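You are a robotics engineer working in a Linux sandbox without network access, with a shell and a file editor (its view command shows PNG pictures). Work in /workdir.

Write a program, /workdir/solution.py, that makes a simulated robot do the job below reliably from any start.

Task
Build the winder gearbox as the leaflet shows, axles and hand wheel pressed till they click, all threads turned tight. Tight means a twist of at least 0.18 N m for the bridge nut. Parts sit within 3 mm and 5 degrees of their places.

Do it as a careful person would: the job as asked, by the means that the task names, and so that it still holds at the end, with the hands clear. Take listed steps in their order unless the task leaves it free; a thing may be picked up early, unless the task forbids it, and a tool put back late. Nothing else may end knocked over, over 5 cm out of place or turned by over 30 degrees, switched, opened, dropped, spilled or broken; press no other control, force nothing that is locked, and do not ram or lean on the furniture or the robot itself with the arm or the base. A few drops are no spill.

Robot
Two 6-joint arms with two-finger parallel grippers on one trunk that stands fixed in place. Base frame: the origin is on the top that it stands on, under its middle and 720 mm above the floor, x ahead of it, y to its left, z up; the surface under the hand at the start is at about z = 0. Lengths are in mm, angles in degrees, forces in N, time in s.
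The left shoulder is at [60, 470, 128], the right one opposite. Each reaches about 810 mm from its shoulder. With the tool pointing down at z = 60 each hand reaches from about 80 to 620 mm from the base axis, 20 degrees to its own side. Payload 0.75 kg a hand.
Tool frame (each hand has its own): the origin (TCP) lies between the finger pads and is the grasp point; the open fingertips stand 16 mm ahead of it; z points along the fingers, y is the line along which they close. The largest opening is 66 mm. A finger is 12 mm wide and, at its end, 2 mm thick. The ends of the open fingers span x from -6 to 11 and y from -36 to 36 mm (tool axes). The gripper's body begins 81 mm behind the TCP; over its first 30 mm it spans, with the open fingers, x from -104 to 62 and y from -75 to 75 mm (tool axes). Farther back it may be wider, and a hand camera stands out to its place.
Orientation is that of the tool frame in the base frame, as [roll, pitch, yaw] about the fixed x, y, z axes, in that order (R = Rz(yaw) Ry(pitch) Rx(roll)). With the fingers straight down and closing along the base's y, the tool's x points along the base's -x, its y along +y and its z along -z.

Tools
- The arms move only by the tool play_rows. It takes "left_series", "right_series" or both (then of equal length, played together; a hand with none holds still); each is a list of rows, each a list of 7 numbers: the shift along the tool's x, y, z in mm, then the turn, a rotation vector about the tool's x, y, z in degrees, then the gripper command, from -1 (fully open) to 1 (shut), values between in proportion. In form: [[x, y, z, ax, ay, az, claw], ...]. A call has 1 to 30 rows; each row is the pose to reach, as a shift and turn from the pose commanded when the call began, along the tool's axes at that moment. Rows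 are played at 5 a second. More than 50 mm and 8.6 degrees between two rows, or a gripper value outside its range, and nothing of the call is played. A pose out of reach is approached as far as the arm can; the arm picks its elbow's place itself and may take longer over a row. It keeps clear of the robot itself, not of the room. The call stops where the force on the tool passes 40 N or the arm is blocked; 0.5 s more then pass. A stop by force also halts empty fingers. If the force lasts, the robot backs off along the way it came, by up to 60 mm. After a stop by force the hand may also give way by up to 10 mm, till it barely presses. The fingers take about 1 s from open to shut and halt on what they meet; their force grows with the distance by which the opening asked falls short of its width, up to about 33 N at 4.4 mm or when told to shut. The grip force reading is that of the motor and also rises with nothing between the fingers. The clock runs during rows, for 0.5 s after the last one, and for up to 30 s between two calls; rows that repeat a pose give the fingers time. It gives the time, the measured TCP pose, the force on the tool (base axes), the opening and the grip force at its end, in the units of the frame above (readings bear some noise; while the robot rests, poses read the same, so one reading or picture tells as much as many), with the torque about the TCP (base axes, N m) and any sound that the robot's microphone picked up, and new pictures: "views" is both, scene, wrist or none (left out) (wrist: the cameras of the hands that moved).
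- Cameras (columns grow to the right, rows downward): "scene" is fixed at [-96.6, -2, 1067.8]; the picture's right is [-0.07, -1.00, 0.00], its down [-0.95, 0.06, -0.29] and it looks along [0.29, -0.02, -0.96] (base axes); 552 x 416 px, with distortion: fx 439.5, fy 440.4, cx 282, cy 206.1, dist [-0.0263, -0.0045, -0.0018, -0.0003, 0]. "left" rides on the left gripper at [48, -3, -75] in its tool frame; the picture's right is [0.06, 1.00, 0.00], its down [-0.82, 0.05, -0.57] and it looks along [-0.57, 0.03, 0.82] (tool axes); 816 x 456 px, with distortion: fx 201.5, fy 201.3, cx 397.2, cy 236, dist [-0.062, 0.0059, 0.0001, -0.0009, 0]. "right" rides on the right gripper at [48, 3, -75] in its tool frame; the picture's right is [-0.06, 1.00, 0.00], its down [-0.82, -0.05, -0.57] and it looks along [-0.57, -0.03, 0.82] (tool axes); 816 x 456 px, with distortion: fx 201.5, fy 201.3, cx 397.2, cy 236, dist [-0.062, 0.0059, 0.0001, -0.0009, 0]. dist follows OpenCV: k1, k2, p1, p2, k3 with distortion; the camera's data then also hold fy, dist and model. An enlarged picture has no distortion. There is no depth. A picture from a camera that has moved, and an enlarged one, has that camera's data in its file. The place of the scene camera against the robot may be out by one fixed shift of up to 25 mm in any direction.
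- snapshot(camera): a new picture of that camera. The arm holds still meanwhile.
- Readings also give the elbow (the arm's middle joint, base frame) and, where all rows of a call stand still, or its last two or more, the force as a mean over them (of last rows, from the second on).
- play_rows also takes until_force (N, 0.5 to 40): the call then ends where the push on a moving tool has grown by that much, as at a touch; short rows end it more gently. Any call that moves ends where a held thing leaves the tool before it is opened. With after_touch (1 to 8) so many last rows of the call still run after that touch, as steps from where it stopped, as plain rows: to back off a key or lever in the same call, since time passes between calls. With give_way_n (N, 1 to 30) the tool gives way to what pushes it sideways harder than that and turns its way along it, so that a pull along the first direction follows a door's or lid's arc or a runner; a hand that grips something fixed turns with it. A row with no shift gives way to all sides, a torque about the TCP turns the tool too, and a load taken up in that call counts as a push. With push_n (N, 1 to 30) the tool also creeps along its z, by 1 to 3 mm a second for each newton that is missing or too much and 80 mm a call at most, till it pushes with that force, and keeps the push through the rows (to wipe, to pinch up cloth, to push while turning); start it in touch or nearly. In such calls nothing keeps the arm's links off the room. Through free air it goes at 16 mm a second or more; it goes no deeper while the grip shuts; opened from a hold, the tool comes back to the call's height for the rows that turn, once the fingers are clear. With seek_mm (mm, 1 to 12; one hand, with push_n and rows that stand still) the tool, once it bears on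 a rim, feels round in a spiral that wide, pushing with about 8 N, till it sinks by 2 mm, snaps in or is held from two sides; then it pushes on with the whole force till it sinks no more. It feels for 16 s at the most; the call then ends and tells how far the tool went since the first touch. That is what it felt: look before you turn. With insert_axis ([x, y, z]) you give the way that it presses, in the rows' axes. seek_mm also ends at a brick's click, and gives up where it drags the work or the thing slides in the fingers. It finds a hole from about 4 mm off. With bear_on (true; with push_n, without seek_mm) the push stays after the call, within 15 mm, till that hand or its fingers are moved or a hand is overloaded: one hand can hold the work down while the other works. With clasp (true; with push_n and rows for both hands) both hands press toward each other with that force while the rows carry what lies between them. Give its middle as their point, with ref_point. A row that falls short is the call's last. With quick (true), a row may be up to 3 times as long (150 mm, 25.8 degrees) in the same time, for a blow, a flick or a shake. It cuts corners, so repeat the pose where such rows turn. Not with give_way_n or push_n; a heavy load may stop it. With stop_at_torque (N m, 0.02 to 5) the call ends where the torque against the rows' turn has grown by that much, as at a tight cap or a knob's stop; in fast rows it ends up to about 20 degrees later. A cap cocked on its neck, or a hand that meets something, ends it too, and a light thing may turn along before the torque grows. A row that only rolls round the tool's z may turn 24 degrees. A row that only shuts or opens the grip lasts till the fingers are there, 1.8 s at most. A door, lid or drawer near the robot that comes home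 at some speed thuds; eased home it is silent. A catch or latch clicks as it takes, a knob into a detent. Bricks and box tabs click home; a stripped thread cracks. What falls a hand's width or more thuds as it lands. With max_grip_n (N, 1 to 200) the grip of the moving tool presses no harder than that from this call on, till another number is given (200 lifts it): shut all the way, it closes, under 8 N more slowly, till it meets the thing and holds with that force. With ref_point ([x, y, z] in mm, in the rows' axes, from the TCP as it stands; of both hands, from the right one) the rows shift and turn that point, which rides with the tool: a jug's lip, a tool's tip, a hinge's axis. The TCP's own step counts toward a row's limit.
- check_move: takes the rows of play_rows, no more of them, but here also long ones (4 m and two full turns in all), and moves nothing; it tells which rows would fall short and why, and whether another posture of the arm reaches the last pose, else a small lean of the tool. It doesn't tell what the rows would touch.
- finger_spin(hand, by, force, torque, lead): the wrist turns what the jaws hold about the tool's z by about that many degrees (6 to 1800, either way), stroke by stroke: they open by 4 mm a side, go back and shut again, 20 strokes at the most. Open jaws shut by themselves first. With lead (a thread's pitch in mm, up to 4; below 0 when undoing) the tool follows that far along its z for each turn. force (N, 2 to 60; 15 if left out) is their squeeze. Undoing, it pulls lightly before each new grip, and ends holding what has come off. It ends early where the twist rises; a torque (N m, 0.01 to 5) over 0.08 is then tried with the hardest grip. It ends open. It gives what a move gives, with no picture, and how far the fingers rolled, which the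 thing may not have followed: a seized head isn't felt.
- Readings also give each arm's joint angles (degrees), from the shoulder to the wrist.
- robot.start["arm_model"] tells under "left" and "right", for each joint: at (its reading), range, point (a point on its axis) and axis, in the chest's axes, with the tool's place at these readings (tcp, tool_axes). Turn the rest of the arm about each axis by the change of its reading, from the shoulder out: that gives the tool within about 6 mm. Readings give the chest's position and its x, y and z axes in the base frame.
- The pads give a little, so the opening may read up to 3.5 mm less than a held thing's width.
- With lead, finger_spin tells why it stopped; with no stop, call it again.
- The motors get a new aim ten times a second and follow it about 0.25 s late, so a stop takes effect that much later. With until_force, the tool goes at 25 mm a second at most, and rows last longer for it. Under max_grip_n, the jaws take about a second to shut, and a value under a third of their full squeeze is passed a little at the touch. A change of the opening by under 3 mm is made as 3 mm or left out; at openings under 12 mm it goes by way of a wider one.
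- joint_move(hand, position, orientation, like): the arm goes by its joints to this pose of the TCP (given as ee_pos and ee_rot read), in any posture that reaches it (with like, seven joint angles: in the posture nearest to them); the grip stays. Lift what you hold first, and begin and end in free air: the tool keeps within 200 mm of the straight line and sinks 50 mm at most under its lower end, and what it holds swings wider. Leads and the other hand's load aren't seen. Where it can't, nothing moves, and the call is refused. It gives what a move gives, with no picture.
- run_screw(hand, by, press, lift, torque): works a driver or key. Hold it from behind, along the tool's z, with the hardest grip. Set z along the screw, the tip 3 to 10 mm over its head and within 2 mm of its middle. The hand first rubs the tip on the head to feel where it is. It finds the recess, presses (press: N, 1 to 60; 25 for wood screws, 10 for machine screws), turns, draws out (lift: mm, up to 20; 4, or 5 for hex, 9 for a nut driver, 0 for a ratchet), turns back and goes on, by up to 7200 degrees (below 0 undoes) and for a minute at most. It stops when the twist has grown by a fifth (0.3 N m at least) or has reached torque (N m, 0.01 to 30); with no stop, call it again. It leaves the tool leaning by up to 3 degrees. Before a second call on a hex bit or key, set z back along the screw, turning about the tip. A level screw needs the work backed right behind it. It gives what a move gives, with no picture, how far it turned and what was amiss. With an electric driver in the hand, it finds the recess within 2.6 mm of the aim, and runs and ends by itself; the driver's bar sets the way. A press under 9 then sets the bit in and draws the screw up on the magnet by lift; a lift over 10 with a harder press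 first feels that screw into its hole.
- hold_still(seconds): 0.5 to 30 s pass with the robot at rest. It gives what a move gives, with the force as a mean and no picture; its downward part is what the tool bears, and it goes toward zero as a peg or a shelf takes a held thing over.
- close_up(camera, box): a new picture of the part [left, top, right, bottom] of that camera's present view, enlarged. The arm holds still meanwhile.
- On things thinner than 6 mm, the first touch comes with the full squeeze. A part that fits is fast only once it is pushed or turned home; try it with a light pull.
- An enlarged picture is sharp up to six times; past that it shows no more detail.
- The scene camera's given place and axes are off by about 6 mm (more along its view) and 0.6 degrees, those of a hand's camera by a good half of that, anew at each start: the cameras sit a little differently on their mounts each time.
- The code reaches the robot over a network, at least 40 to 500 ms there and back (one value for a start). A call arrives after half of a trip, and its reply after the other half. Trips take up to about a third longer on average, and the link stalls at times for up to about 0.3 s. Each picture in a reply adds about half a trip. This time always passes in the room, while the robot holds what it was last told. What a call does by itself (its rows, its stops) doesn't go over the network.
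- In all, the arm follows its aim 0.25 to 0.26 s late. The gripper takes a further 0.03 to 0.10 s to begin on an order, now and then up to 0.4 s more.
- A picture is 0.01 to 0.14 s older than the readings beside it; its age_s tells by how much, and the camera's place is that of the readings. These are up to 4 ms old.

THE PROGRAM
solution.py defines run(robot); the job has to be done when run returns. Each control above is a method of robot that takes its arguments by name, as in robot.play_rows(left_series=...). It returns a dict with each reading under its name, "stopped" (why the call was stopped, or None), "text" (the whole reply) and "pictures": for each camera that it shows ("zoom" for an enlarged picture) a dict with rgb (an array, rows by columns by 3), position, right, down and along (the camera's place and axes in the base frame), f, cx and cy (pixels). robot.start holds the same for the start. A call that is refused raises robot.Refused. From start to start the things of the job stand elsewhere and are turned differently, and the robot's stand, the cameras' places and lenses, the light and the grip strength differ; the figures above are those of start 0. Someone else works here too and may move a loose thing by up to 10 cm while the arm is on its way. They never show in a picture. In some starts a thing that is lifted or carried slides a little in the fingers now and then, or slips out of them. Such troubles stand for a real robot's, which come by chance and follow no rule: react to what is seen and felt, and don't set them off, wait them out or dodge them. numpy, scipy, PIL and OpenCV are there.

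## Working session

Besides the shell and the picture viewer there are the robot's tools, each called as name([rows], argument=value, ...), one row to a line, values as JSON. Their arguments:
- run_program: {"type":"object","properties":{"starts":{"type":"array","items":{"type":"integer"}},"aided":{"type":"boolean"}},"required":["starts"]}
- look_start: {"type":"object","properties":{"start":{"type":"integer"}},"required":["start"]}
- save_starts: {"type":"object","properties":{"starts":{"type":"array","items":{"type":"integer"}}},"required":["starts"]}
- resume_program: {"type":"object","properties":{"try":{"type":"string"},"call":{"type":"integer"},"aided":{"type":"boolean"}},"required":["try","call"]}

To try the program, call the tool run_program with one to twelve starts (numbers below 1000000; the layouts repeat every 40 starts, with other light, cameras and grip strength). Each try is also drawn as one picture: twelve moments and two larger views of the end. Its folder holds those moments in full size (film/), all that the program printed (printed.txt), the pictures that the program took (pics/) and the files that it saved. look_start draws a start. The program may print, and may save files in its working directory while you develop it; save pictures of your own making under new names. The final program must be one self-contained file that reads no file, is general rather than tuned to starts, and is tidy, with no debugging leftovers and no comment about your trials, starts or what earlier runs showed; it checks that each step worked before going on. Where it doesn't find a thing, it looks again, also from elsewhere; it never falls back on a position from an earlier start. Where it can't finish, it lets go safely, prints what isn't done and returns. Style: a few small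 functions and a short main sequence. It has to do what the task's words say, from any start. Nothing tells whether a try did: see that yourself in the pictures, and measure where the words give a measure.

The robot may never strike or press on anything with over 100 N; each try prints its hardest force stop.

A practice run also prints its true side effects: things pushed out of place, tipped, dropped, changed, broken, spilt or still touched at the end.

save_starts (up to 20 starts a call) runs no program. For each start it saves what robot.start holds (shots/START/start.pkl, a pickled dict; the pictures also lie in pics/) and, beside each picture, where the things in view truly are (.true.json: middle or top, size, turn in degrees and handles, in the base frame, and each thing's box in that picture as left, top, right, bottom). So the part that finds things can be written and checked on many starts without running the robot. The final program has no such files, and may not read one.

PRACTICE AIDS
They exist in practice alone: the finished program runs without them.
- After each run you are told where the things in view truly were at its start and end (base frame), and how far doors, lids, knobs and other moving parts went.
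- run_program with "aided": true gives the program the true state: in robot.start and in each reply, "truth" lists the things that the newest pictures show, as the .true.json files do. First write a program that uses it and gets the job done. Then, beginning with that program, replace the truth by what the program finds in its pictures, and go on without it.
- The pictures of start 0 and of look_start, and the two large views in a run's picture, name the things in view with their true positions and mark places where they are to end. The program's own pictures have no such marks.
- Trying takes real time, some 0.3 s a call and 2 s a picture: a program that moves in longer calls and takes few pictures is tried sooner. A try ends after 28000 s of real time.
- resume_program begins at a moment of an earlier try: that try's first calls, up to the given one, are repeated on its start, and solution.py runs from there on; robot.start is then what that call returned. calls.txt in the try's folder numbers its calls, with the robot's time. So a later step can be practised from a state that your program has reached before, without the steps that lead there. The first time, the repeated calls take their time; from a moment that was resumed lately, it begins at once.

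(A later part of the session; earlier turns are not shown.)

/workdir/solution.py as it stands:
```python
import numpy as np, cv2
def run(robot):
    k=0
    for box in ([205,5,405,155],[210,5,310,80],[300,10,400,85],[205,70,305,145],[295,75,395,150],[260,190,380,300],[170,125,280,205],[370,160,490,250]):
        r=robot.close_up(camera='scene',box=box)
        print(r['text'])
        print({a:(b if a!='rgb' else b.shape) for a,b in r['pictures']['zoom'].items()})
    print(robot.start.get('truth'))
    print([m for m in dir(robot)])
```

View /workdir/runs/004_start3/pics/001_zoom.png

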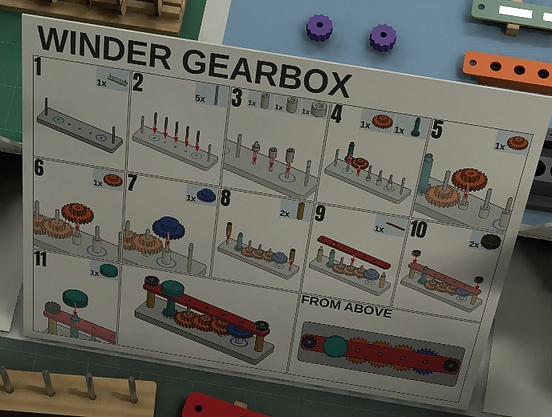

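```bash
cd /workdir; python3 -c "
import cv2,numpy as np
I=[cv2.resize(cv2.imread(f'runs/004_start3/pics/00{i}_zoom.png'),None,fx=1.5,fy=1.5,interpolation=cv2.INTER_CUBIC) for i in range(2,6)]
cv2.imwrite('tmp/a.png',np.vstack([np.hstack(I[:2]),np.hstack(I[2:])]))"
```

```text
(no output)
```

View /workdir/tmp/a.png

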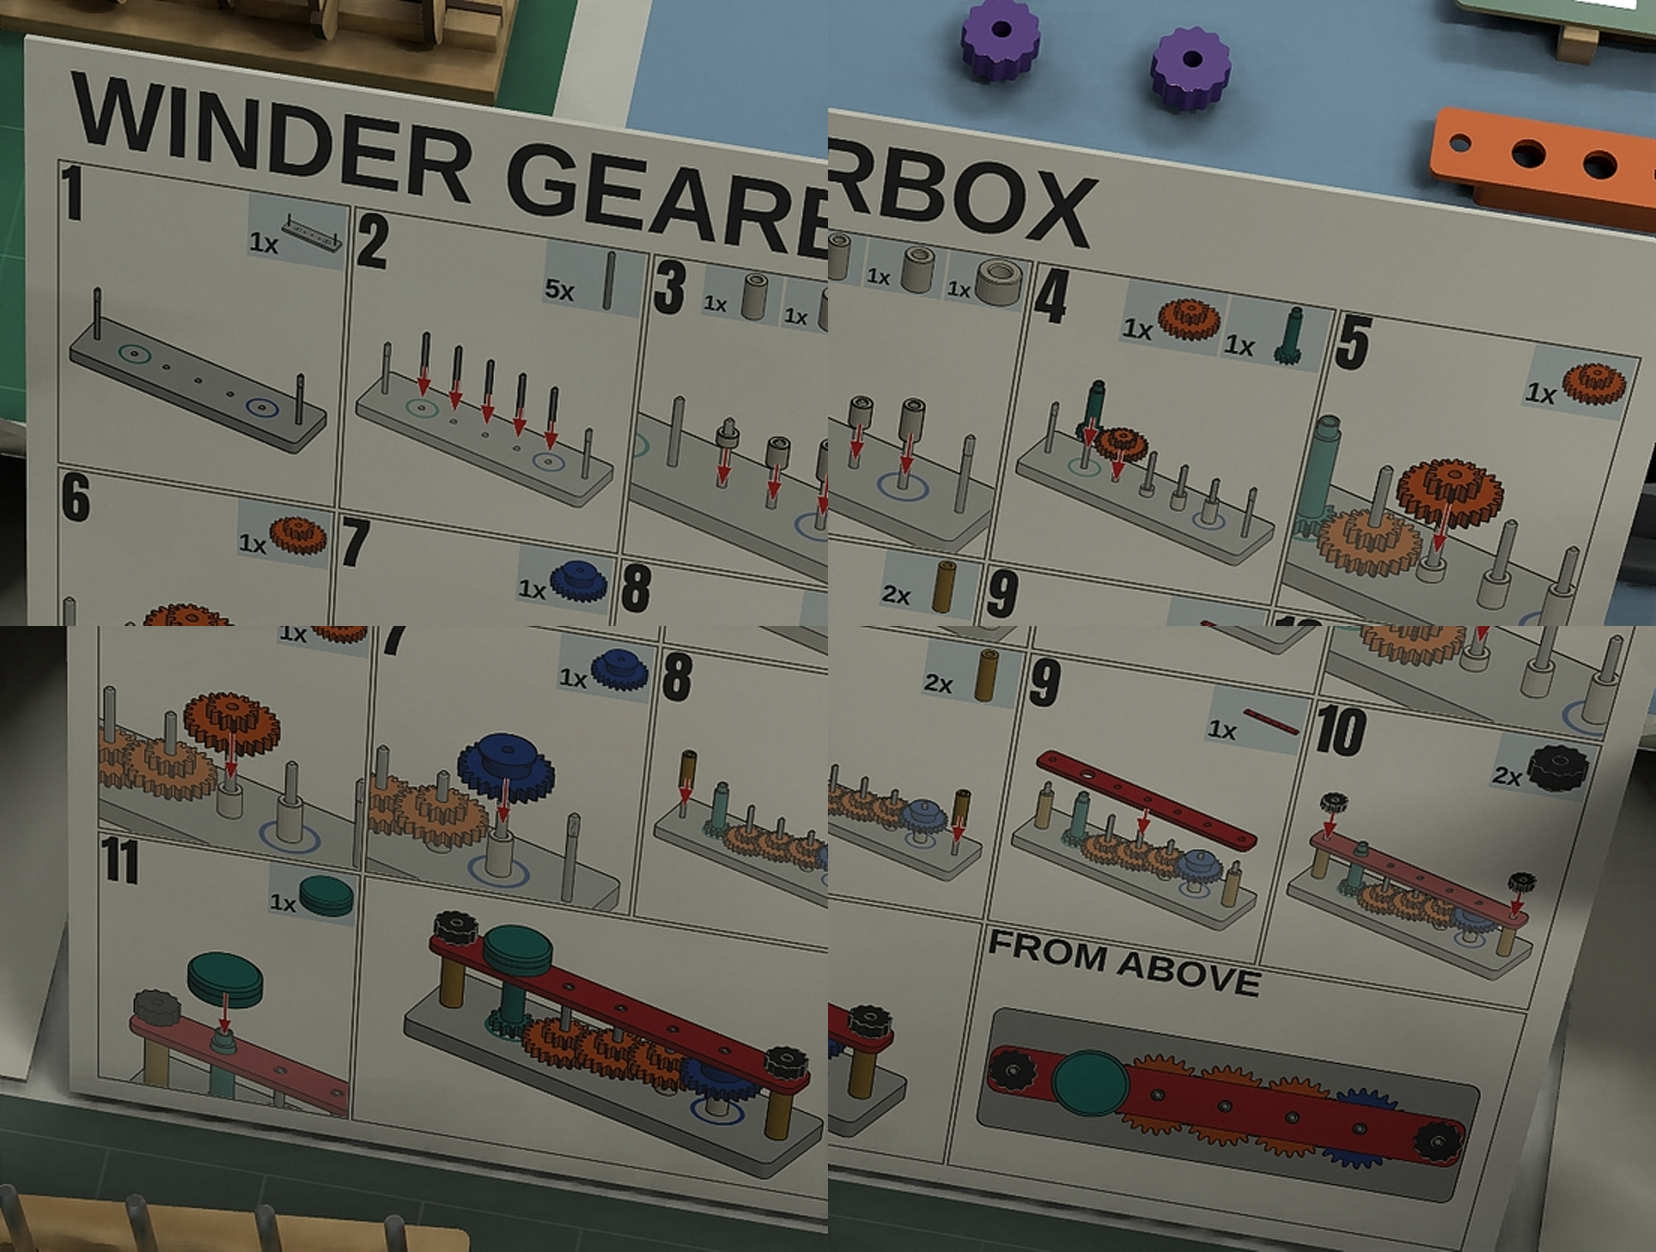

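View /workdir/runs/004_start3/film.png

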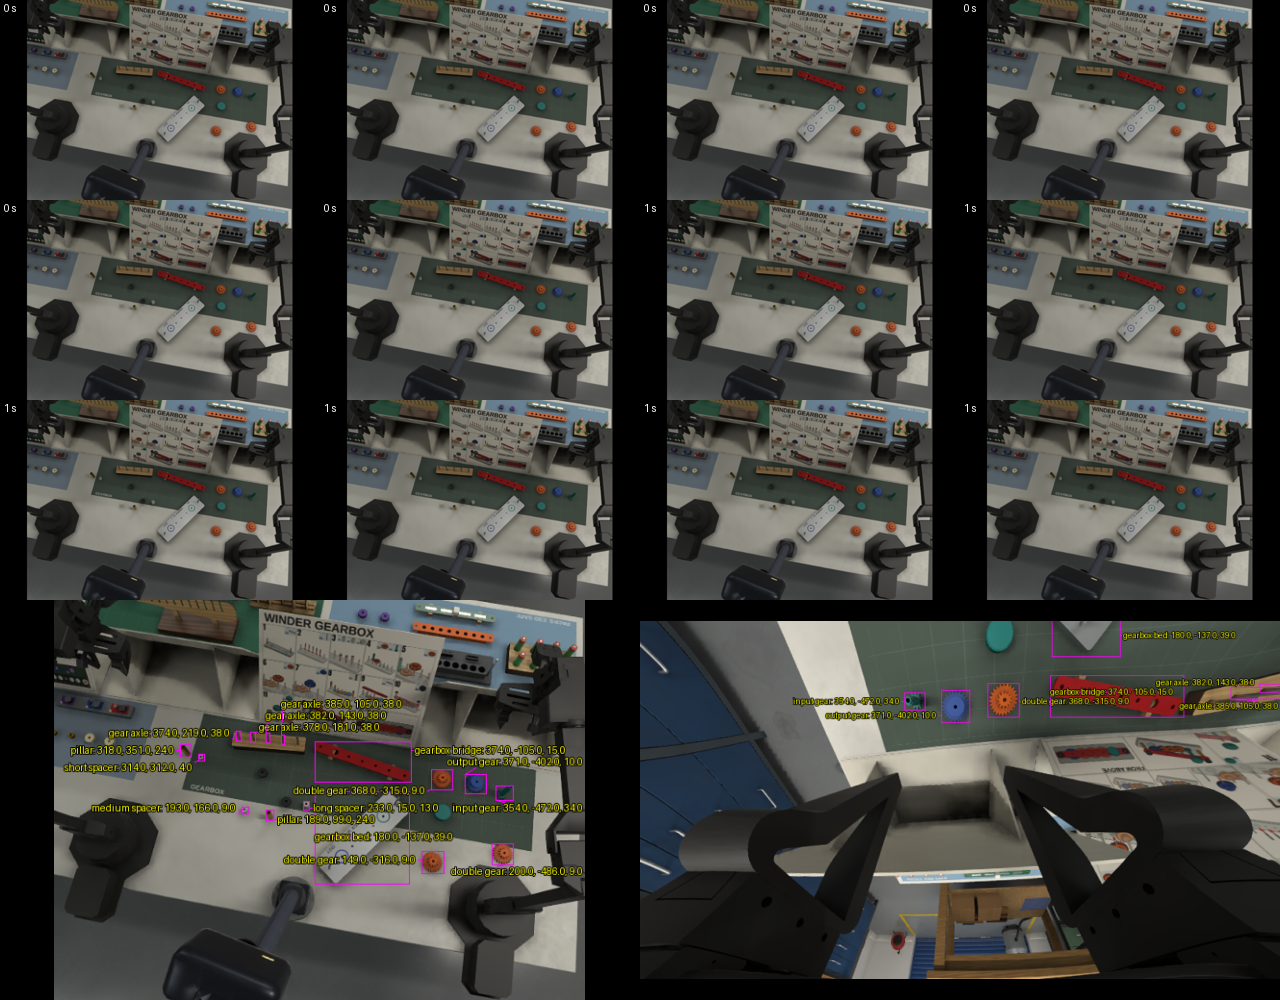

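```bash
cd /workdir; cat > tmp/stat.py <<'E'
import json,numpy as np
import cv2
allt={}
for i in range(40):
    T={}
    for c in ('scene','left','right'):
        for t in json.load(open(f'shots/{i}/pics/000_{c}.true.json'))['things']:
            T[(t['name'],tuple(t['centre']))]=t
    allt[i]=list(T.values())
    bed=[t for t in allt[i] if t['name']=='gearbox bed'][0]
    br=[t for t in allt[i] if t['name']=='gearbox bridge']
    ax=[t for t in allt[i] if t['name']=='gear axle']
    c=np.array(bed['centre'][:2]);a=np.radians(bed['yaw']);u=np.array([np.cos(a),np.sin(a)])
    e=[c-115*u,c+115*u]
    dl=[int(np.linalg.norm(p-[60,470])) for p in e];dr=[int(np.linalg.norm(p-[60,-470])) for p in e]
    print(i,len(allt[i]),'bed',bed['centre'][:2],bed['yaw'],'L',dl,'R',dr,'bridge',[(b['centre'][:2],b['yaw']) for b in br],'ax',[a['centre'][:2] for a in ax][::3])
names={}
for i in allt:
    for t in allt[i]: names.setdefault(t['name'],[]).append(t)
for n,l in names.items():
    c=np.array([t['centre'] for t in l]);print(n,len(l),c.min(0),c.max(0),set(tuple(t['size']) for t in l),set(t['tilt'] for t in l), set(k for t in l for k in t))
    dl=np.linalg.norm(c[:,:2]-[60,470],axis=1);dr=np.linalg.norm(c[:,:2]-[60,-470],axis=1);print('   dl',dl.min().round(),dl.max().round(),'dr',dr.min().round(),dr.max().round())
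import pickle; pickle.dump(allt,open('tmp/allt.pkl','wb'))
E
python3 tmp/stat.py
```

```text
0 16 bed [213.0, 36.0] -102.0 L [366, 561] R [643, 414] bridge [([350.0, 40.0], -90.0)] ax [[355.0, 391.0], [355.0, 277.0]]
1 16 bed [309.0, -28.0] -91.0 L [457, 660] R [610, 409] bridge [([400.0, -10.0], -90.0)] ax [[350.0, 314.0], [385.0, 206.0]]
2 16 bed [293.0, 2.0] -88.0 L [420, 629] R [630, 428] bridge [([400.0, -10.0], -90.0)] ax [[402.0, 348.0], [405.0, 234.0]]
3 16 bed [180.0, -137.0] 144.0 L [707, 540] R [340, 401] bridge [([374.0, -105.0], -100.0)] ax [[374.0, 219.0], [385.0, 105.0]]
4 16 bed [264.0, -7.0] 86.0 L [623, 419] R [399, 615] bridge [([350.0, 40.0], -90.0)] ax [[355.0, 391.0], [355.0, 277.0]]
5 16 bed [277.0, 22.0] -103.0 L [414, 591] R [651, 425] bridge [([389.0, 11.0], -93.0)] ax [[397.0, 348.0], [402.0, 234.0]]
6 16 bed [182.0, 44.0] 90.0 L [554, 334] R [417, 640] bridge [([350.0, 40.0], -90.0)] ax [[277.0, 276.0], [275.0, 162.0]]
7 16 bed [312.0, -100.0] -96.0 L [526, 725] R [551, 350] bridge [([403.0, -128.0], -88.0)] ax [[399.0, 258.0], [383.0, 145.0]]
8 16 bed [287.0, -13.0] -91.0 L [433, 638] R [616, 409] bridge [([386.0, -109.0], -87.0)] ax [[400.0, 314.0], [403.0, 200.0]]
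9 16 bed [244.0, 49.0] -87.0 L [354, 568] R [658, 446] bridge [([343.0, -59.0], -95.0)] ax [[333.0, 374.0], [333.0, 260.0]]
10 16 bed [226.0, -46.0] 56.0 L [619, 479] R [344, 568] bridge [([401.0, -64.0], -90.0)] ax [[405.0, 350.0], [406.0, 236.0]]
11 16 bed [259.0, 16.0] -95.0 L [398, 599] R [635, 416] bridge [([355.0, -43.0], -97.0)] ax [[348.0, 328.0], [385.0, 220.0]]
12 16 bed [203.0, 41.0] -93.0 L [347, 560] R [643, 419] bridge [([319.0, 32.0], -74.0)] ax [[336.0, 380.0], [335.0, 266.0]]
13 16 bed [202.0, 51.0] -90.0 L [335, 552] R [651, 430] bridge [([287.0, 104.0], -94.0)] ax [[356.0, 434.0], [352.0, 320.0]]
14 16 bed [252.0, -23.0] 69.0 L [619, 450] R [371, 601] bridge [([382.0, -58.0], -91.0)] ax [[381.0, 313.0], [376.0, 199.0]]
15 16 bed [261.0, 2.0] -91.0 L [407, 616] R [621, 408] bridge [([391.0, -13.0], -82.0)] ax [[342.0, 343.0], [366.0, 232.0]]
16 16 bed [295.0, -10.0] -90.0 L [434, 639] R [621, 417] bridge [([400.0, -10.0], -90.0)] ax [[405.0, 341.0], [405.0, 227.0]]
17 16 bed [260.0, -41.0] 71.0 L [640, 467] R [359, 587] bridge [([393.0, 2.0], -84.0)] ax [[362.0, 358.0], [383.0, 246.0]]
18 16 bed [303.0, 27.0] -92.0 L [410, 606] R [659, 450] bridge [([395.0, -11.0], -87.0)] ax [[407.0, 343.0], [406.0, 229.0]]
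19 16 bed [249.0, -22.0] -87.0 L [419, 637] R [591, 386] bridge [([352.0, -89.0], -93.0)] ax [[373.0, 386.0], [371.0, 272.0]]
20 16 bed [295.0, -110.0] -90.0 L [521, 733] R [529, 339] bridge [([390.0, -76.0], -94.0)] ax [[405.0, 241.0], [405.0, 127.0]]
21 16 bed [167.0, -171.0] -148.0 L [615, 702] R [413, 238] bridge [([400.0, -110.0], -90.0)] ax [[404.0, 250.0], [389.0, 137.0]]
22 16 bed [277.0, 54.0] -72.0 L [356, 582] R [658, 485] bridge [([398.0, -28.0], -91.0)] ax [[405.0, 341.0], [405.0, 227.0]]
23 16 bed [188.0, -72.0] -140.0 L [515, 617] R [519, 326] bridge [([389.0, -58.0], -87.0)] ax [[379.0, 360.0], [393.0, 247.0]]
24 16 bed [208.0, -175.0] -100.0 L [557, 768] R [441, 222] bridge [([389.0, -95.0], -86.0)] ax [[386.0, 225.0], [391.0, 111.0]]
25 16 bed [253.0, 19.0] -93.0 L [390, 595] R [635, 418] bridge [([350.0, 40.0], -90.0)] ax [[320.0, 399.0], [312.0, 285.0]]
26 16 bed [255.0, -25.0] 97.0 L [644, 421] R [391, 587] bridge [([358.0, 23.0], -83.0)] ax [[372.0, 355.0], [372.0, 241.0]]
27 16 bed [247.0, 38.0] -99.0 L [378, 571] R [654, 429] bridge [([344.0, -2.0], -89.0)] ax [[346.0, 395.0], [342.0, 281.0]]
28 16 bed [281.0, -25.0] -87.0 L [436, 650] R [599, 400] bridge [([382.0, 20.0], -97.0)] ax [[351.0, 345.0], [350.0, 231.0]]
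29 16 bed [284.0, -18.0] -87.0 L [432, 645] R [607, 408] bridge [([380.0, -39.0], -92.0)] ax [[367.0, 321.0], [351.0, 208.0]]
30 16 bed [297.0, -2.0] -93.0 L [431, 630] R [631, 421] bridge [([394.0, -8.0], -85.0)] ax [[403.0, 393.0], [396.0, 279.0]]
31 16 bed [309.0, -10.0] -85.0 L [436, 648] R [622, 431] bridge [([401.0, -16.0], -90.0)] ax [[405.0, 341.0], [405.0, 227.0]]
32 16 bed [234.0, 49.0] 102.0 L [569, 343] R [452, 649] bridge [([400.0, -10.0], -90.0)] ax [[405.0, 341.0], [405.0, 227.0]]
33 16 bed [299.0, -22.0] -85.0 L [441, 655] R [607, 416] bridge [([395.0, -18.0], -91.0)] ax [[368.0, 377.0], [380.0, 264.0]]
34 16 bed [293.0, -39.0] -85.0 L [453, 669] R [589, 398] bridge [([395.0, 15.0], -85.0)] ax [[354.0, 367.0], [384.0, 257.0]]
35 16 bed [293.0, -2.0] -91.0 L [427, 630] R [628, 421] bridge [([394.0, -87.0], -86.0)] ax [[405.0, 341.0], [405.0, 227.0]]
36 16 bed [233.0, -5.0] -37.0 L [413, 605] R [540, 476] bridge [([400.0, -10.0], -90.0)] ax [[337.0, 322.0], [361.0, 210.0]]
37 16 bed [309.0, -11.0] -92.0 L [444, 644] R [627, 422] bridge [([397.0, -7.0], -90.0)] ax [[392.0, 348.0], [366.0, 237.0]]
38 16 bed [193.0, -96.0] -9.0 L [548, 633] R [392, 433] bridge [([393.0, -117.0], -92.0)] ax [[402.0, 234.0], [404.0, 120.0]]
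39 16 bed [115.0, -40.0] 83.0 L [625, 401] R [318, 548] bridge [([327.0, -29.0], -98.0)] ax [[347.0, 310.0], [330.0, 197.0]]
gearbox bed 40 [ 115. -175.   39.] [312.  54.  39.] {(260.0, 76.0, 78.0)} {0} {'foot_top_z', 'box', 'tilt', 'size', 'yaw', 'name', 'centre'}
   dl 442.0 662.0 dr 318.0 567.0
short spacer 39 [66. -3.  4.] [396. 442.   4.] {(13.0, 13.0, 9.0)} {0} {'foot_top_z', 'box', 'tilt', 'size', 'yaw', 'name', 'centre'}
   dl 178.0 540.0 dr 470.0 962.0
medium spacer 40 [ 65. -95.   9.] [387. 448.   9.] {(13.0, 13.0, 18.0)} {0} {'foot_top_z', 'box', 'tilt', 'size', 'yaw', 'name', 'centre'}
   dl 129.0 572.0 dr 380.0 952.0
long spacer 39 [ 63. -70.  13.] [358. 456.  13.] {(13.0, 13.0, 27.0)} {0} {'foot_top_z', 'box', 'tilt', 'size', 'yaw', 'name', 'centre'}
   dl 145.0 567.0 dr 436.0 946.0
input gear 40 [  67. -594.   34.] [408. -85.  34.] {(27.0, 27.0, 67.0)} {0} {'foot_top_z', 'box', 'tilt', 'size', 'yaw', 'name', 'centre'}
   dl 555.0 1109.0 dr 139.0 385.0
double gear 120 [  10. -595.    9.] [400. -13.   9.] {(51.0, 51.0, 17.0)} {0} {'foot_top_z', 'box', 'tilt', 'size', 'yaw', 'name', 'centre'}
   dl 490.0 1072.0 dr 132.0 464.0
output gear 40 [ 100. -589.   10.] [ 402. -174.   10.] {(51.0, 51.0, 20.0)} {0} {'foot_top_z', 'box', 'tilt', 'size', 'yaw', 'name', 'centre'}
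   dl 646.0 1108.0 dr 172.0 389.0
pillar 79 [ 54. -87.  24.] [415. 504.  24.] {(13.0, 13.0, 48.0)} {0} {'foot_top_z', 'box', 'tilt', 'size', 'yaw', 'name', 'centre'}
   dl 118.0 574.0 dr 407.0 1010.0
gearbox bridge 40 [ 287. -128.   15.] [403. 104.  15.] {(256.0, 30.0, 6.0)} {0} {'foot_top_z', 'box', 'tilt', 'size', 'yaw', 'name', 'centre'}
   dl 431.0 689.0 dr 480.0 617.0
gear axle 163 [275.  82.  38.] [407. 434.  38.] {(6.0, 6.0, 64.0)} {0} {'foot_top_z', 'box', 'tilt', 'size', 'yaw', 'name', 'centre'}
   dl 270.0 519.0 dr 651.0 951.0
```

View /workdir/tmp/m1.png

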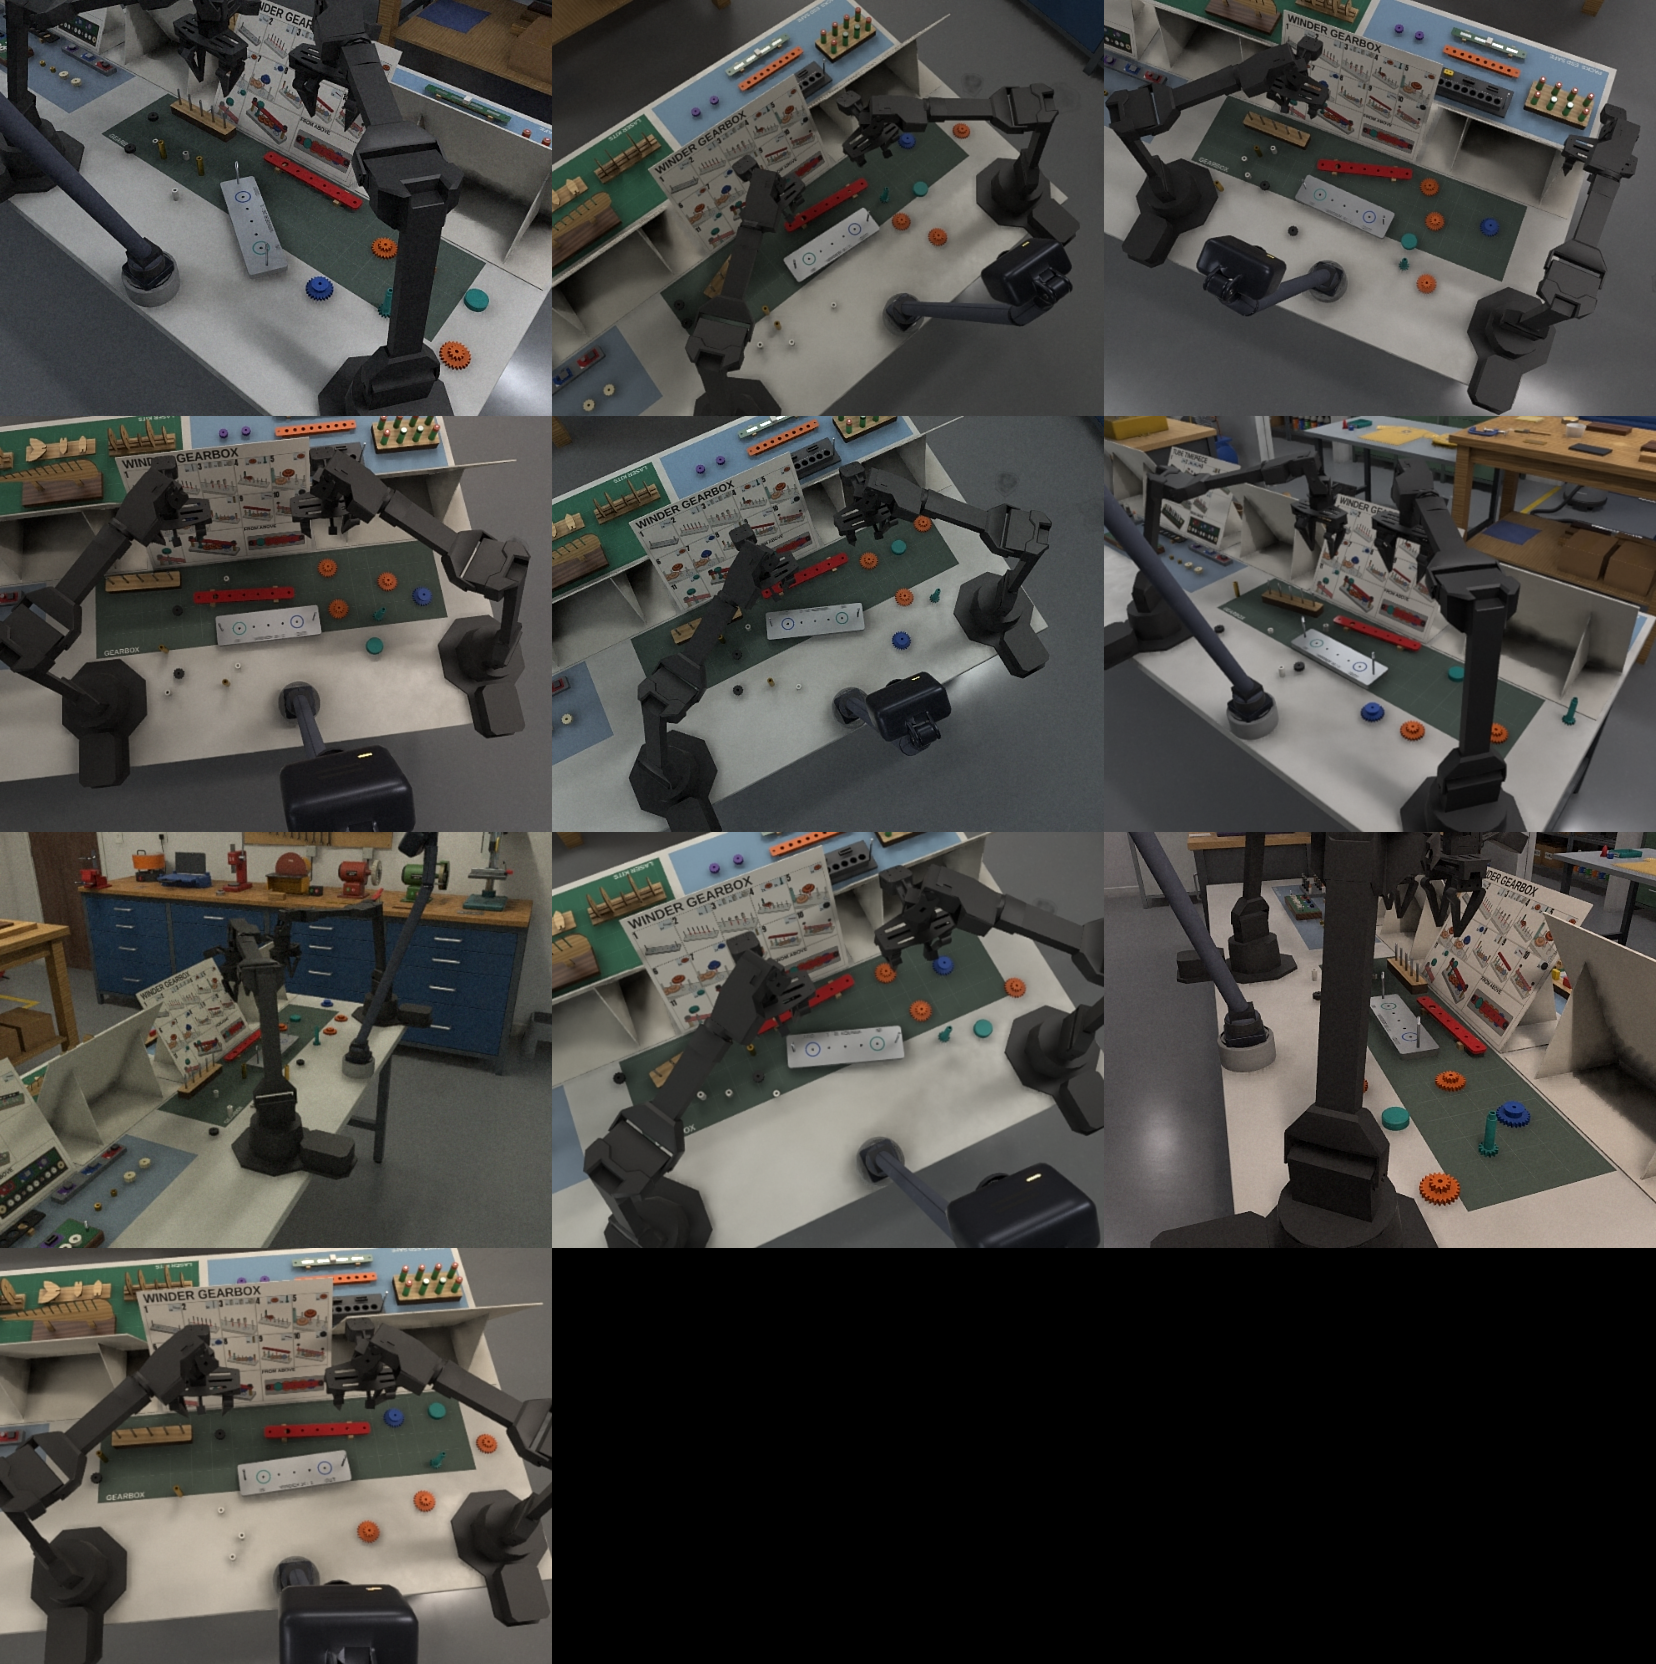

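```bash
cd /workdir; cat > tmp/base.py <<'E'
import numpy as np, cv2, pickle, time
from scipy.spatial.transform import Rotation as Rot
LOG=[]
class Rec:
    def __init__(s,robot): s.r=robot; s.start=robot.start; s.Refused=robot.Refused; s.last=robot.start; LOG.append(('start',{},robot.start))
    def __getattr__(s,n):
        def f(**k):
            r=getattr(s.r,n)(**k); LOG.append((n,k,r))
            if 'left_ee_pos' in r: s.last=r
            return r
        return f
def save():
    pickle.dump(LOG,open('log.pkl','wb'))
def pose(r,h): return np.array(r[h+'_ee_pos']),Rot.from_euler('xyz',r[h+'_ee_rot'],degrees=True).as_matrix()
def down(yaw,tilt=0):
    # yaw: direction (deg) of the tool's x in the base; tilt>0: fingers lean toward -x tool
    R=Rot.from_euler('z',yaw,degrees=True)*Rot.from_euler('x',180,degrees=True)*Rot.from_euler('y',-tilt,degrees=True)
    return R.as_matrix()
class Arm:
    def __init__(s,rb,h):
        s.rb,s.h=rb,h; s.p,s.R=pose(rb.last,h); s.g=-1
    def go(s,p,R=None,g=None,step=40,hold=0,**k):
        R=s.R if R is None else R
        if g is not None: s.g=g
        d=s.R.T@(np.array(p,float)-s.p); w=Rot.from_matrix(s.R.T@R).as_rotvec(degrees=True)
        n=int(max(1,np.ceil(np.linalg.norm(d)/step),np.ceil(np.linalg.norm(w)/8)))
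        rows=[[*map(float,d*i/n),*map(float,w*i/n),s.g] for i in range(1,n+1)]
        rows+=rows[-1:]*hold
        k.setdefault('views','none')
        r=s.rb.play_rows(**{s.h+'_series':rows},**k)
        s.p,s.R=np.array(p,float),R
        return r
    def jm(s,p,R,**k):
        r=s.rb.joint_move(hand=s.h,position=[float(v) for v in p],orientation=[float(v) for v in Rot.from_matrix(R).as_euler('xyz',degrees=True)],**k)
        s.p,s.R=np.array(p,float),R
        return r
    def show(s,tag=''):
        r=s.rb.last; p,R=pose(r,s.h)
        print(tag,'t',r['time'],'cmd',s.p.round(1),'err',(p-s.p).round(1),'rot',Rot.from_matrix(R@s.R.T).as_rotvec(degrees=True).round(1),'F',r[s.h+'_ft_force'],'w',r[s.h+'_gripper_width'],r['stopped'])
E
cat tmp/base.py > solution.py; cat >> solution.py <<'E'
def run(robot):
    rb=Rec(robot); L=Arm(rb,'left'); Rr=Arm(rb,'right')
    try:
        t0=time.time()
        r=Rr.jm([300,-330,230],down(180)); Rr.show('R'); print(r['text'])
        r=L.jm([230,90,170],down(180)); L.show('L')
        rb.snapshot(camera='left')
        rb.close_up(camera='left',box=[250,20,550,190])
        print('t',time.time()-t0)
        for ax in range(3):
            for sgn in (1,-1):
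                for i in range(6):
                    p=L.p.copy(); p[ax]+=sgn*1.0; r=L.go(p); L.show(f'step{ax}{sgn}')
        print(r['text'])
        print('t',time.time()-t0)
        for p,yaw in (([240,80,110],180),([240,60,110],140),([200,60,110],100),([200,20,110],220)):
            L.go(p,down(yaw),hold=1); L.show()
            rb.snapshot(camera='left')
            rb.close_up(camera='left',box=[250,60,550,230])
        print('t',time.time()-t0)
        L.go([260,200,200],down(180))
        L.go([260,200,200],down(180),g=1,hold=3); L.show()
        rb.snapshot(camera='left')
        rb.close_up(camera='left',box=[300,160,500,272])
        L.go([260,200,200],down(180),g=0.4,hold=3); L.show()
        rb.close_up(camera='left',box=[300,160,500,272])
        Rr.go([300,-100,200],down(-90,60),hold=1); Rr.show()
        rb.snapshot(camera='right')
        rb.close_up(camera='right',box=[250,60,550,330])
        print('t',time.time()-t0)
    finally: save()
E
```

```text
(no output)
```

run_program(starts=[0], aided=true)

```text
start 0: the program ran to its end; ended at 74 s after 61 calls; force stops 0; side effects: none; picture: runs/005_start0/film.png
truly, at the start (base frame, mm): gearbox bed middle [213.0, 36.0, 39.0], turned -102.0 degrees; short spacer middle [295.0, 310.0, 4.0], turned 98.0 degrees; medium spacer middle [298.0, 371.0, 9.0], turned 66.0 degrees; long spacer middle [132.0, 202.0, 13.0], turned 2.0 degrees; input gear middle [182.0, -403.0, 34.0], turned -75.0 degrees; double gear middle [333.0, -167.0, 9.0], turned -42.0 degrees; double gear middle [87.0, -269.0, 9.0], turned -8.0 degrees; double gear middle [109.0, -156.0, 9.0], turned 8.0 degrees; output gear middle [277.0, -267.0, 10.0], turned 142.0 degrees; pillar middle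 [207.0, 362.0, 24.0], turned 174.0 degrees; pillar middle [308.0, 188.0, 24.0], turned 51.0 degrees; gearbox bridge middle [350.0, 40.0, 15.0], turned -90.0 degrees; gear axle middle [355.0, 391.0, 38.0], turned -90.0 degrees; gear axle middle [355.0, 353.0, 38.0], turned -90.0 degrees; gear axle middle [355.0, 315.0, 38.0], turned -90.0 degrees; gear axle middle [355.0, 277.0, 38.0], turned -90.0 degrees
truly, at the end (base frame, mm): gearbox bed middle [213.0, 36.0, 39.0], turned -102.0 degrees; short spacer middle [295.0, 310.0, 4.0], turned 98.0 degrees; medium spacer middle [298.0, 371.0, 9.0], turned 66.0 degrees; long spacer middle [132.0, 202.0, 13.0], turned 2.0 degrees; input gear middle [182.0, -403.0, 34.0], turned -75.0 degrees; double gear middle [333.0, -167.0, 9.0], turned -42.0 degrees; double gear middle [87.0, -269.0, 9.0], turned -8.0 degrees; double gear middle [109.0, -156.0, 9.0], turned 8.0 degrees; output gear middle [277.0, -267.0, 10.0], turned 142.0 degrees; pillar middle [207.0, 362.0, 24.0], turned 174.0 degrees; pillar middle [308.0, 188.0, 24.0], turned 51.0 degrees; gearbox bridge middle [350.0, 40.0, 15.0], turned -90.0 degrees; gear axle middle [355.0, 391.0, 38.0], turned -90.0 degrees; gear axle middle [355.0, 353.0, 38.0], turned -90.0 degrees; gear axle middle [355.0, 315.0, 38.0], turned -90.0 degrees; gear axle middle [355.0, 277.0, 38.0], turned -90.0 degrees
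ne
step21 t 36.0 cmd [230.  90. 174.] err [ 0.2  3.2 -9.2] rot [1.2 0.5 0.1] F [-2.3, 8.0, -4.0] w 66.0 None
step21 t 37.2 cmd [230.  90. 175.] err [ 0.1  3.2 -9.2] rot [1.2 0.5 0.1] F [-2.6, 7.2, -3.7] w 66.0 None
step21 t 38.3 cmd [230.  90. 176.] err [ -0.1   3.5 -10. ] rot [1.3 0.5 0.1] F [-1.7, 5.2, -3.4] w 66.0 None
step2-1 t 39.4 cmd [230.  90. 175.] err [-0.1  3.3 -8.9] rot [ 1.3  0.5 -0. ] F [-2.7, 7.9, -3.2] w 66.0 None
step2-1 t 40.5 cmd [230.  90. 174.] err [ 0.1  2.8 -7.8] rot [ 1.2  0.5 -0. ] F [-0.9, 2.3, -0.1] w 66.0 None
step2-1 t 41.6 cmd [230.  90. 173.] err [ 0.5  2.3 -6.8] rot [ 1.   0.4 -0. ] F [0.2, 0.9, 1.4] w 66.0 None
step2-1 t 42.8 cmd [230.  90. 172.] err [ 0.8  1.4 -5.8] rot [ 0.8  0.3 -0. ] F [-0.2, -2.3, 3.1] w 66.0 None
step2-1 t 43.9 cmd [230.  90. 171.] err [ 1.   0.9 -4.9] rot [ 0.7  0.3 -0. ] F [1.5, -2.0, 3.1] w 66.0 None
step2-1 t 45.0 cmd [230.  90. 170.] err [ 0.7  1.2 -5.2] rot [ 0.7  0.3 -0. ] F [1.6, -3.1, 3.4] w 66.0 None
time: 45.0
left_ee_pos: [230.7, 91.2, 164.8]
left_ee_rot: [179.3, -0.3, -180.0]
left_ft_force: [1.6, -3.1, 3.4]
left_moment: [0.07, 0.03, -0.06]
left_gripper_width: 66.0
left_finger_force: 0.0
left_joint angles: [65.8, 12.2, 0.0, 86.3, 0.0, 82.3, 65.7]
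left_elbow: [109.9, 359.0, 409.0]
right_ee_pos: [299.5, -329.9, 224.6]
right_ee_rot: [-179.3, -1.2, 180.0]
right_ft_force: [1.0, 0.8, 0.4]
right_moment: [0.01, -0.01, -0.06]
right_gripper_width: 66.0
right_finger_force: 0.0
right_joint angles: [30.3, -14.5, 0.0, 106.3, 0.0, 89.7, 30.3]
right_elbow: [45.0, -479.1, 433.0]
left joints allow a turn about the tool's z of: [240.0, -110.0]
chest position: [0.0, -0.1, 128.1]
chest axes: [[1.0, 0.0, 0.0], [0.0, 1.0, 0.0], [0.0, 0.0, 1.0]]
t 27.169086694717407
 t 46.6 cmd [240.  80. 110.] err [-3.4  0.  -3.8] rot [ 0.5  0.2 -0.1] F [-0.4, -0.9, 3.3] w 66.0 None
 t 50.2 cmd [240.  60. 110.] err [ 0.7  5.  -8. ] rot [1.4 0.7 0.7] F [-4.0, 9.1, -1.5] w 66.0 None
 t 53.6 cmd [200.  60. 110.] err [  1.3   2.1 -13.8] rot [1.9 0.7 0.7] F [4.4, -11.3, -1.4] w 66.0 None
 t 59.0 cmd [200.  20. 110.] err [ 2.8  5.1 -8. ] rot [ 1.2  0.5 -0.2] F [-2.7, 11.5, -1.4] w 66.0 None
t 41.363075256347656
 t 65.0 cmd [260. 200. 200.] err [-0.4 -1.2 -8.6] rot [ 1.3  0.9 -0. ] F [5.0, -7.2, 0.4] w 0.0 None
 t 68.3 cmd [260. 200. 200.] err [-0.4 -0.9 -8.5] rot [ 1.3  0.9 -0. ] F [2.6, -3.5, 0.8] w 20.0 None
 t 72.9 cmd [ 300. -100.  200.] err [-1.1 -4.8 -9.1] rot [-1.2  1.  -0.5] F [-6.1, -5.9, 0.3] w 66.0 None
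t 52.88978719711304
```

```bash
cd /workdir; head -62 runs/005_start0/printed.txt; ls runs/005_start0 runs/005_start0/pics | grep -v json
```

```text
R t 1.7 cmd [ 300. -330.  230.] err [ 1.   2.1 -5.1] rot [-0.7  1.2  0. ] F [6.3, 5.0, 3.3] w 66.0 None
time: 1.7
left_ee_pos: [331.1, 123.5, 225.7]
left_ee_rot: [179.2, -0.7, 179.8]
left_ft_force: [-0.1, -0.8, 1.3]
left_moment: [-0.01, 0.09, -0.04]
left_gripper_width: 66.0
left_finger_force: 0.0
left_joint angles: [51.9, 17.1, 0.0, 67.6, 0.0, 96.5, 51.7]
left_elbow: [149.0, 356.2, 397.1]
right_ee_pos: [301.0, -327.9, 224.9]
right_ee_rot: [-179.3, -1.2, 180.0]
right_ft_force: [6.3, 5.0, 3.3]
right_moment: [0.02, 0.06, -0.13]
right_gripper_width: 66.0
right_finger_force: 0.1
right_joint angles: [30.5, -14.1, 0.0, 105.8, 0.0, 89.7, 30.4]
right_elbow: [46.9, -478.2, 433.9]
chest position: [0.0, -0.1, 128.1]
chest axes: [[1.0, 0.0, 0.0], [0.0, 1.0, 0.0], [0.0, 0.0, 1.0]]
L t 3.2 cmd [230.  90. 170.] err [  1.6   0.2 -12.3] rot [ 1.7  0.7 -0.1] F [5.1, -11.1, 1.4] w 66.0 None
t 3.7397878170013428
step01 t 5.6 cmd [231.  90. 170.] err [  0.3   0.9 -12.9] rot [ 1.6  0.7 -0. ] F [2.9, -6.4, -1.0] w 66.0 None
step01 t 6.7 cmd [232.  90. 170.] err [ -0.7   0.9 -12.8] rot [ 1.6  0.7 -0. ] F [2.5, -3.4, -0.7] w 66.0 None
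step01 t 7.8 cmd [233.  90. 170.] err [ -1.7   1.  -12.7] rot [ 1.6  0.7 -0. ] F [1.1, -3.6, -1.3] w 66.0 None
step01 t 9.0 cmd [234.  90. 170.] err [ -2.6   1.  -12.6] rot [ 1.6  0.7 -0. ] F [0.0, -2.2, -2.1] w 66.0 None
step01 t 10.1 cmd [235.  90. 170.] err [ -3.5   1.1 -12.4] rot [ 1.6  0.7 -0.1] F [-2.4, 1.3, -3.9] w 66.0 None
step01 t 11.2 cmd [236.  90. 170.] err [ -4.1   1.2 -12. ] rot [ 1.6  0.7 -0.1] F [-1.2, 1.6, -3.7] w 66.0 None
step0-1 t 12.4 cmd [235.  90. 170.] err [ -3.    1.1 -11.8] rot [ 1.5  0.6 -0.1] F [-0.4, -1.4, -2.5] w 66.0 None
step0-1 t 13.5 cmd [234.  90. 170.] err [ -1.9   1.1 -11.7] rot [ 1.5  0.6 -0.1] F [0.9, -2.7, -1.0] w 66.0 None
step0-1 t 14.6 cmd [233.  90. 170.] err [ -0.9   1.1 -11.5] rot [ 1.5  0.6 -0.1] F [1.6, -4.4, -1.8] w 66.0 None
step0-1 t 15.8 cmd [232.  90. 170.] err [  0.    1.  -11.5] rot [ 1.5  0.6 -0.1] F [1.7, -1.7, -2.5] w 66.0 None
step0-1 t 16.9 cmd [231.  90. 170.] err [  0.9   1.  -11.4] rot [ 1.5  0.6 -0. ] F [3.1, -4.5, -0.6] w 66.0 None
step0-1 t 18.0 cmd [230.  90. 170.] err [  1.9   0.8 -11.3] rot [1.4 0.6 0.1] F [4.4, -7.3, 1.0] w 66.0 None
step11 t 19.1 cmd [230.  91. 170.] err [  1.7   0.  -11.7] rot [1.5 0.6 0.1] F [4.8, -9.9, 1.5] w 66.0 None
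step11 t 20.3 cmd [230.  92. 170.] err [  1.4   0.  -12.4] rot [1.6 0.7 0.1] F [3.7, -10.9, 1.7] w 66.0 None
step11 t 21.4 cmd [230.  93. 170.] err [  0.8  -0.4 -12.8] rot [1.6 0.7 0.1] F [4.6, -10.8, 0.6] w 66.0 None
step11 t 22.5 cmd [230.  94. 170.] err [  0.    0.2 -12. ] rot [1.6 0.7 0.1] F [5.4, -9.7, 0.6] w 66.0 None
step11 t 23.6 cmd [230.  95. 170.] err [ -0.1  -0.4 -12.4] rot [1.6 0.7 0.1] F [4.6, -9.5, 1.1] w 66.0 None
step11 t 24.8 cmd [230.  96. 170.] err [ -0.8  -0.2 -12.8] rot [1.6 0.7 0.1] F [4.2, -11.8, 1.1] w 66.0 None
step1-1 t 25.9 cmd [230.  95. 170.] err [ -0.9   1.  -12.7] rot [1.7 0.7 0.1] F [2.2, -5.7, -2.1] w 66.0 None
step1-1 t 27.0 cmd [230.  94. 170.] err [ -0.9   2.2 -12.6] rot [1.7 0.7 0.1] F [0.2, -1.5, -2.7] w 66.0 None
step1-1 t 28.2 cmd [230.  93. 170.] err [ -0.9   3.1 -12.3] rot [1.7 0.7 0.1] F [-1.3, 4.3, -3.6] w 66.0 None
step1-1 t 29.3 cmd [230.  92. 170.] err [ -0.8   4.  -11.8] rot [1.6 0.7 0.1] F [-1.8, 4.4, -3.7] w 66.0 None
step1-1 t 30.4 cmd [230.  91. 170.] err [-0.3  4.  -9.9] rot [1.4 0.6 0.1] F [-2.6, 6.5, -3.2] w 66.0 None
step1-1 t 31.5 cmd [230.  90. 170.] err [ 0.1  4.2 -8.5] rot [1.2 0.5 0.1] F [-2.6, 8.0, -2.9] w 66.0 None
step21 t 32.7 cmd [230.  90. 171.] err [ 0.1  4.1 -9.4] rot [1.2 0.5 0.1] F [-3.2, 7.6, -2.2] w 66.0 None
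step21 t 33.8 cmd [230.  90. 172.] err [ 0.   4.1 -9.5] rot [1.3 0.5 0.1] F [-3.2, 7.9, -3.4] w 66.0 None
step21 t 34.9 cmd [230.  90. 173.] err [ 0.2  3.3 -8.5] rot [1.2 0.5 0.1] F [-3.7, 8.2, -2.0] w 66.0 None
step21 t 36.0 cmd [230.  90. 174.] err [ 0.2  3.2 -9.2] rot [1.2 0.5 0.1] F [-2.3, 8.0, -4.0] w 66.0 None
step21 t 37.2 cmd [230.  90. 175.] err [ 0.1  3.2 -9.2] rot [1.2 0.5 0.1] F [-2.6, 7.2, -3.7] w 66.0 None
step21 t 38.3 cmd [230.  90. 176.] err [ -0.1   3.5 -10. ] rot [1.3 0.5 0.1] F [-1.7, 5.2, -3.4] w 66.0 None
step2-1 t 39.4 cmd [230.  90. 175.] err [-0.1  3.3 -8.9] rot [ 1.3  0.5 -0. ] F [-2.7, 7.9, -3.2] w 66.0 None
step2-1 t 40.5 cmd [230.  90. 174.] err [ 0.1  2.8 -7.8] rot [ 1.2  0.5 -0. ] F [-0.9, 2.3, -0.1] w 66.0 None
step2-1 t 41.6 cmd [230.  90. 173.] err [ 0.5  2.3 -6.8] rot [ 1.   0.4 -0. ] F [0.2, 0.9, 1.4] w 66.0 None
step2-1 t 42.8 cmd [230.  90. 172.] err [ 0.8  1.4 -5.8] rot [ 0.8  0.3 -0. ] F [-0.2, -2.3, 3.1] w 66.0 None
step2-1 t 43.9 cmd [230.  90. 171.] err [ 1.   0.9 -4.9] rot [ 0.7  0.3 -0. ] F [1.5, -2.0, 3.1] w 66.0 None
step2-1 t 45.0 cmd [230.  90. 170.] err [ 0.7  1.2 -5.2] rot [ 0.7  0.3 -0. ] F [1.6, -3.1, 3.4] w 66.0 None
time: 45.0
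left_ee_pos: [230.7, 91.2, 164.8]
left_ee_rot: [179.3, -0.3, -180.0]
left_ft_force: [1.6, -3.1, 3.4]
runs/005_start0:
calls.txt
film
film.png
log.pkl
pics
printed.txt
solution.py

runs/005_start0/pics:
000_left.png
000_right.png
000_scene.png
003_left.png
004_zoom.png
050_left.png
051_zoom.png
054_left.png
055_zoom.png
057_left.png
058_zoom.png
061_left.png
062_zoom.png
066_left.png
067_zoom.png
069_zoom.png
072_right.png
073_zoom.png
```

```bash
cd /workdir; cat > tmp/tile.py <<'E'
import sys,cv2,numpy as np
def tile(ims,cols,w=None,out='tmp/a.png',labels=None):
    w=w or ims[0].shape[1]
    ims=[cv2.resize(i,(w,int(i.shape[0]*w/i.shape[1])),interpolation=cv2.INTER_AREA if w<i.shape[1] else cv2.INTER_CUBIC) for i in ims]
    if labels:
        for i,l in zip(ims,labels): cv2.putText(i,str(l),(4,14),0,0.45,(0,255,255),1)
    rows=[]
    for r in range(0,len(ims),cols):
        row=ims[r:r+cols]; h=max(i.shape[0] for i in row)
        row=[np.pad(i,((0,h-i.shape[0]),(0,0),(0,0))) for i in row]+[np.zeros((h,w,3),np.uint8)]*(cols-len(row))
        rows.append(np.hstack(row))
    cv2.imwrite(out,np.vstack(rows))
if __name__=='__main__':
    cols,w=int(sys.argv[1]),int(sys.argv[2])
    tile([cv2.imread(f) for f in sys.argv[3:]],cols,w,labels=[f.split('/')[-1][:-4] for f in sys.argv[3:]])
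E
cd runs/005_start0/pics; P=$PWD; cd /workdir; python3 tmp/tile.py 2 816 $P/{003_left,004_zoom,054_left,055_zoom,066_left,067_zoom,072_right,073_zoom}.png
```

```text
(no output)
```

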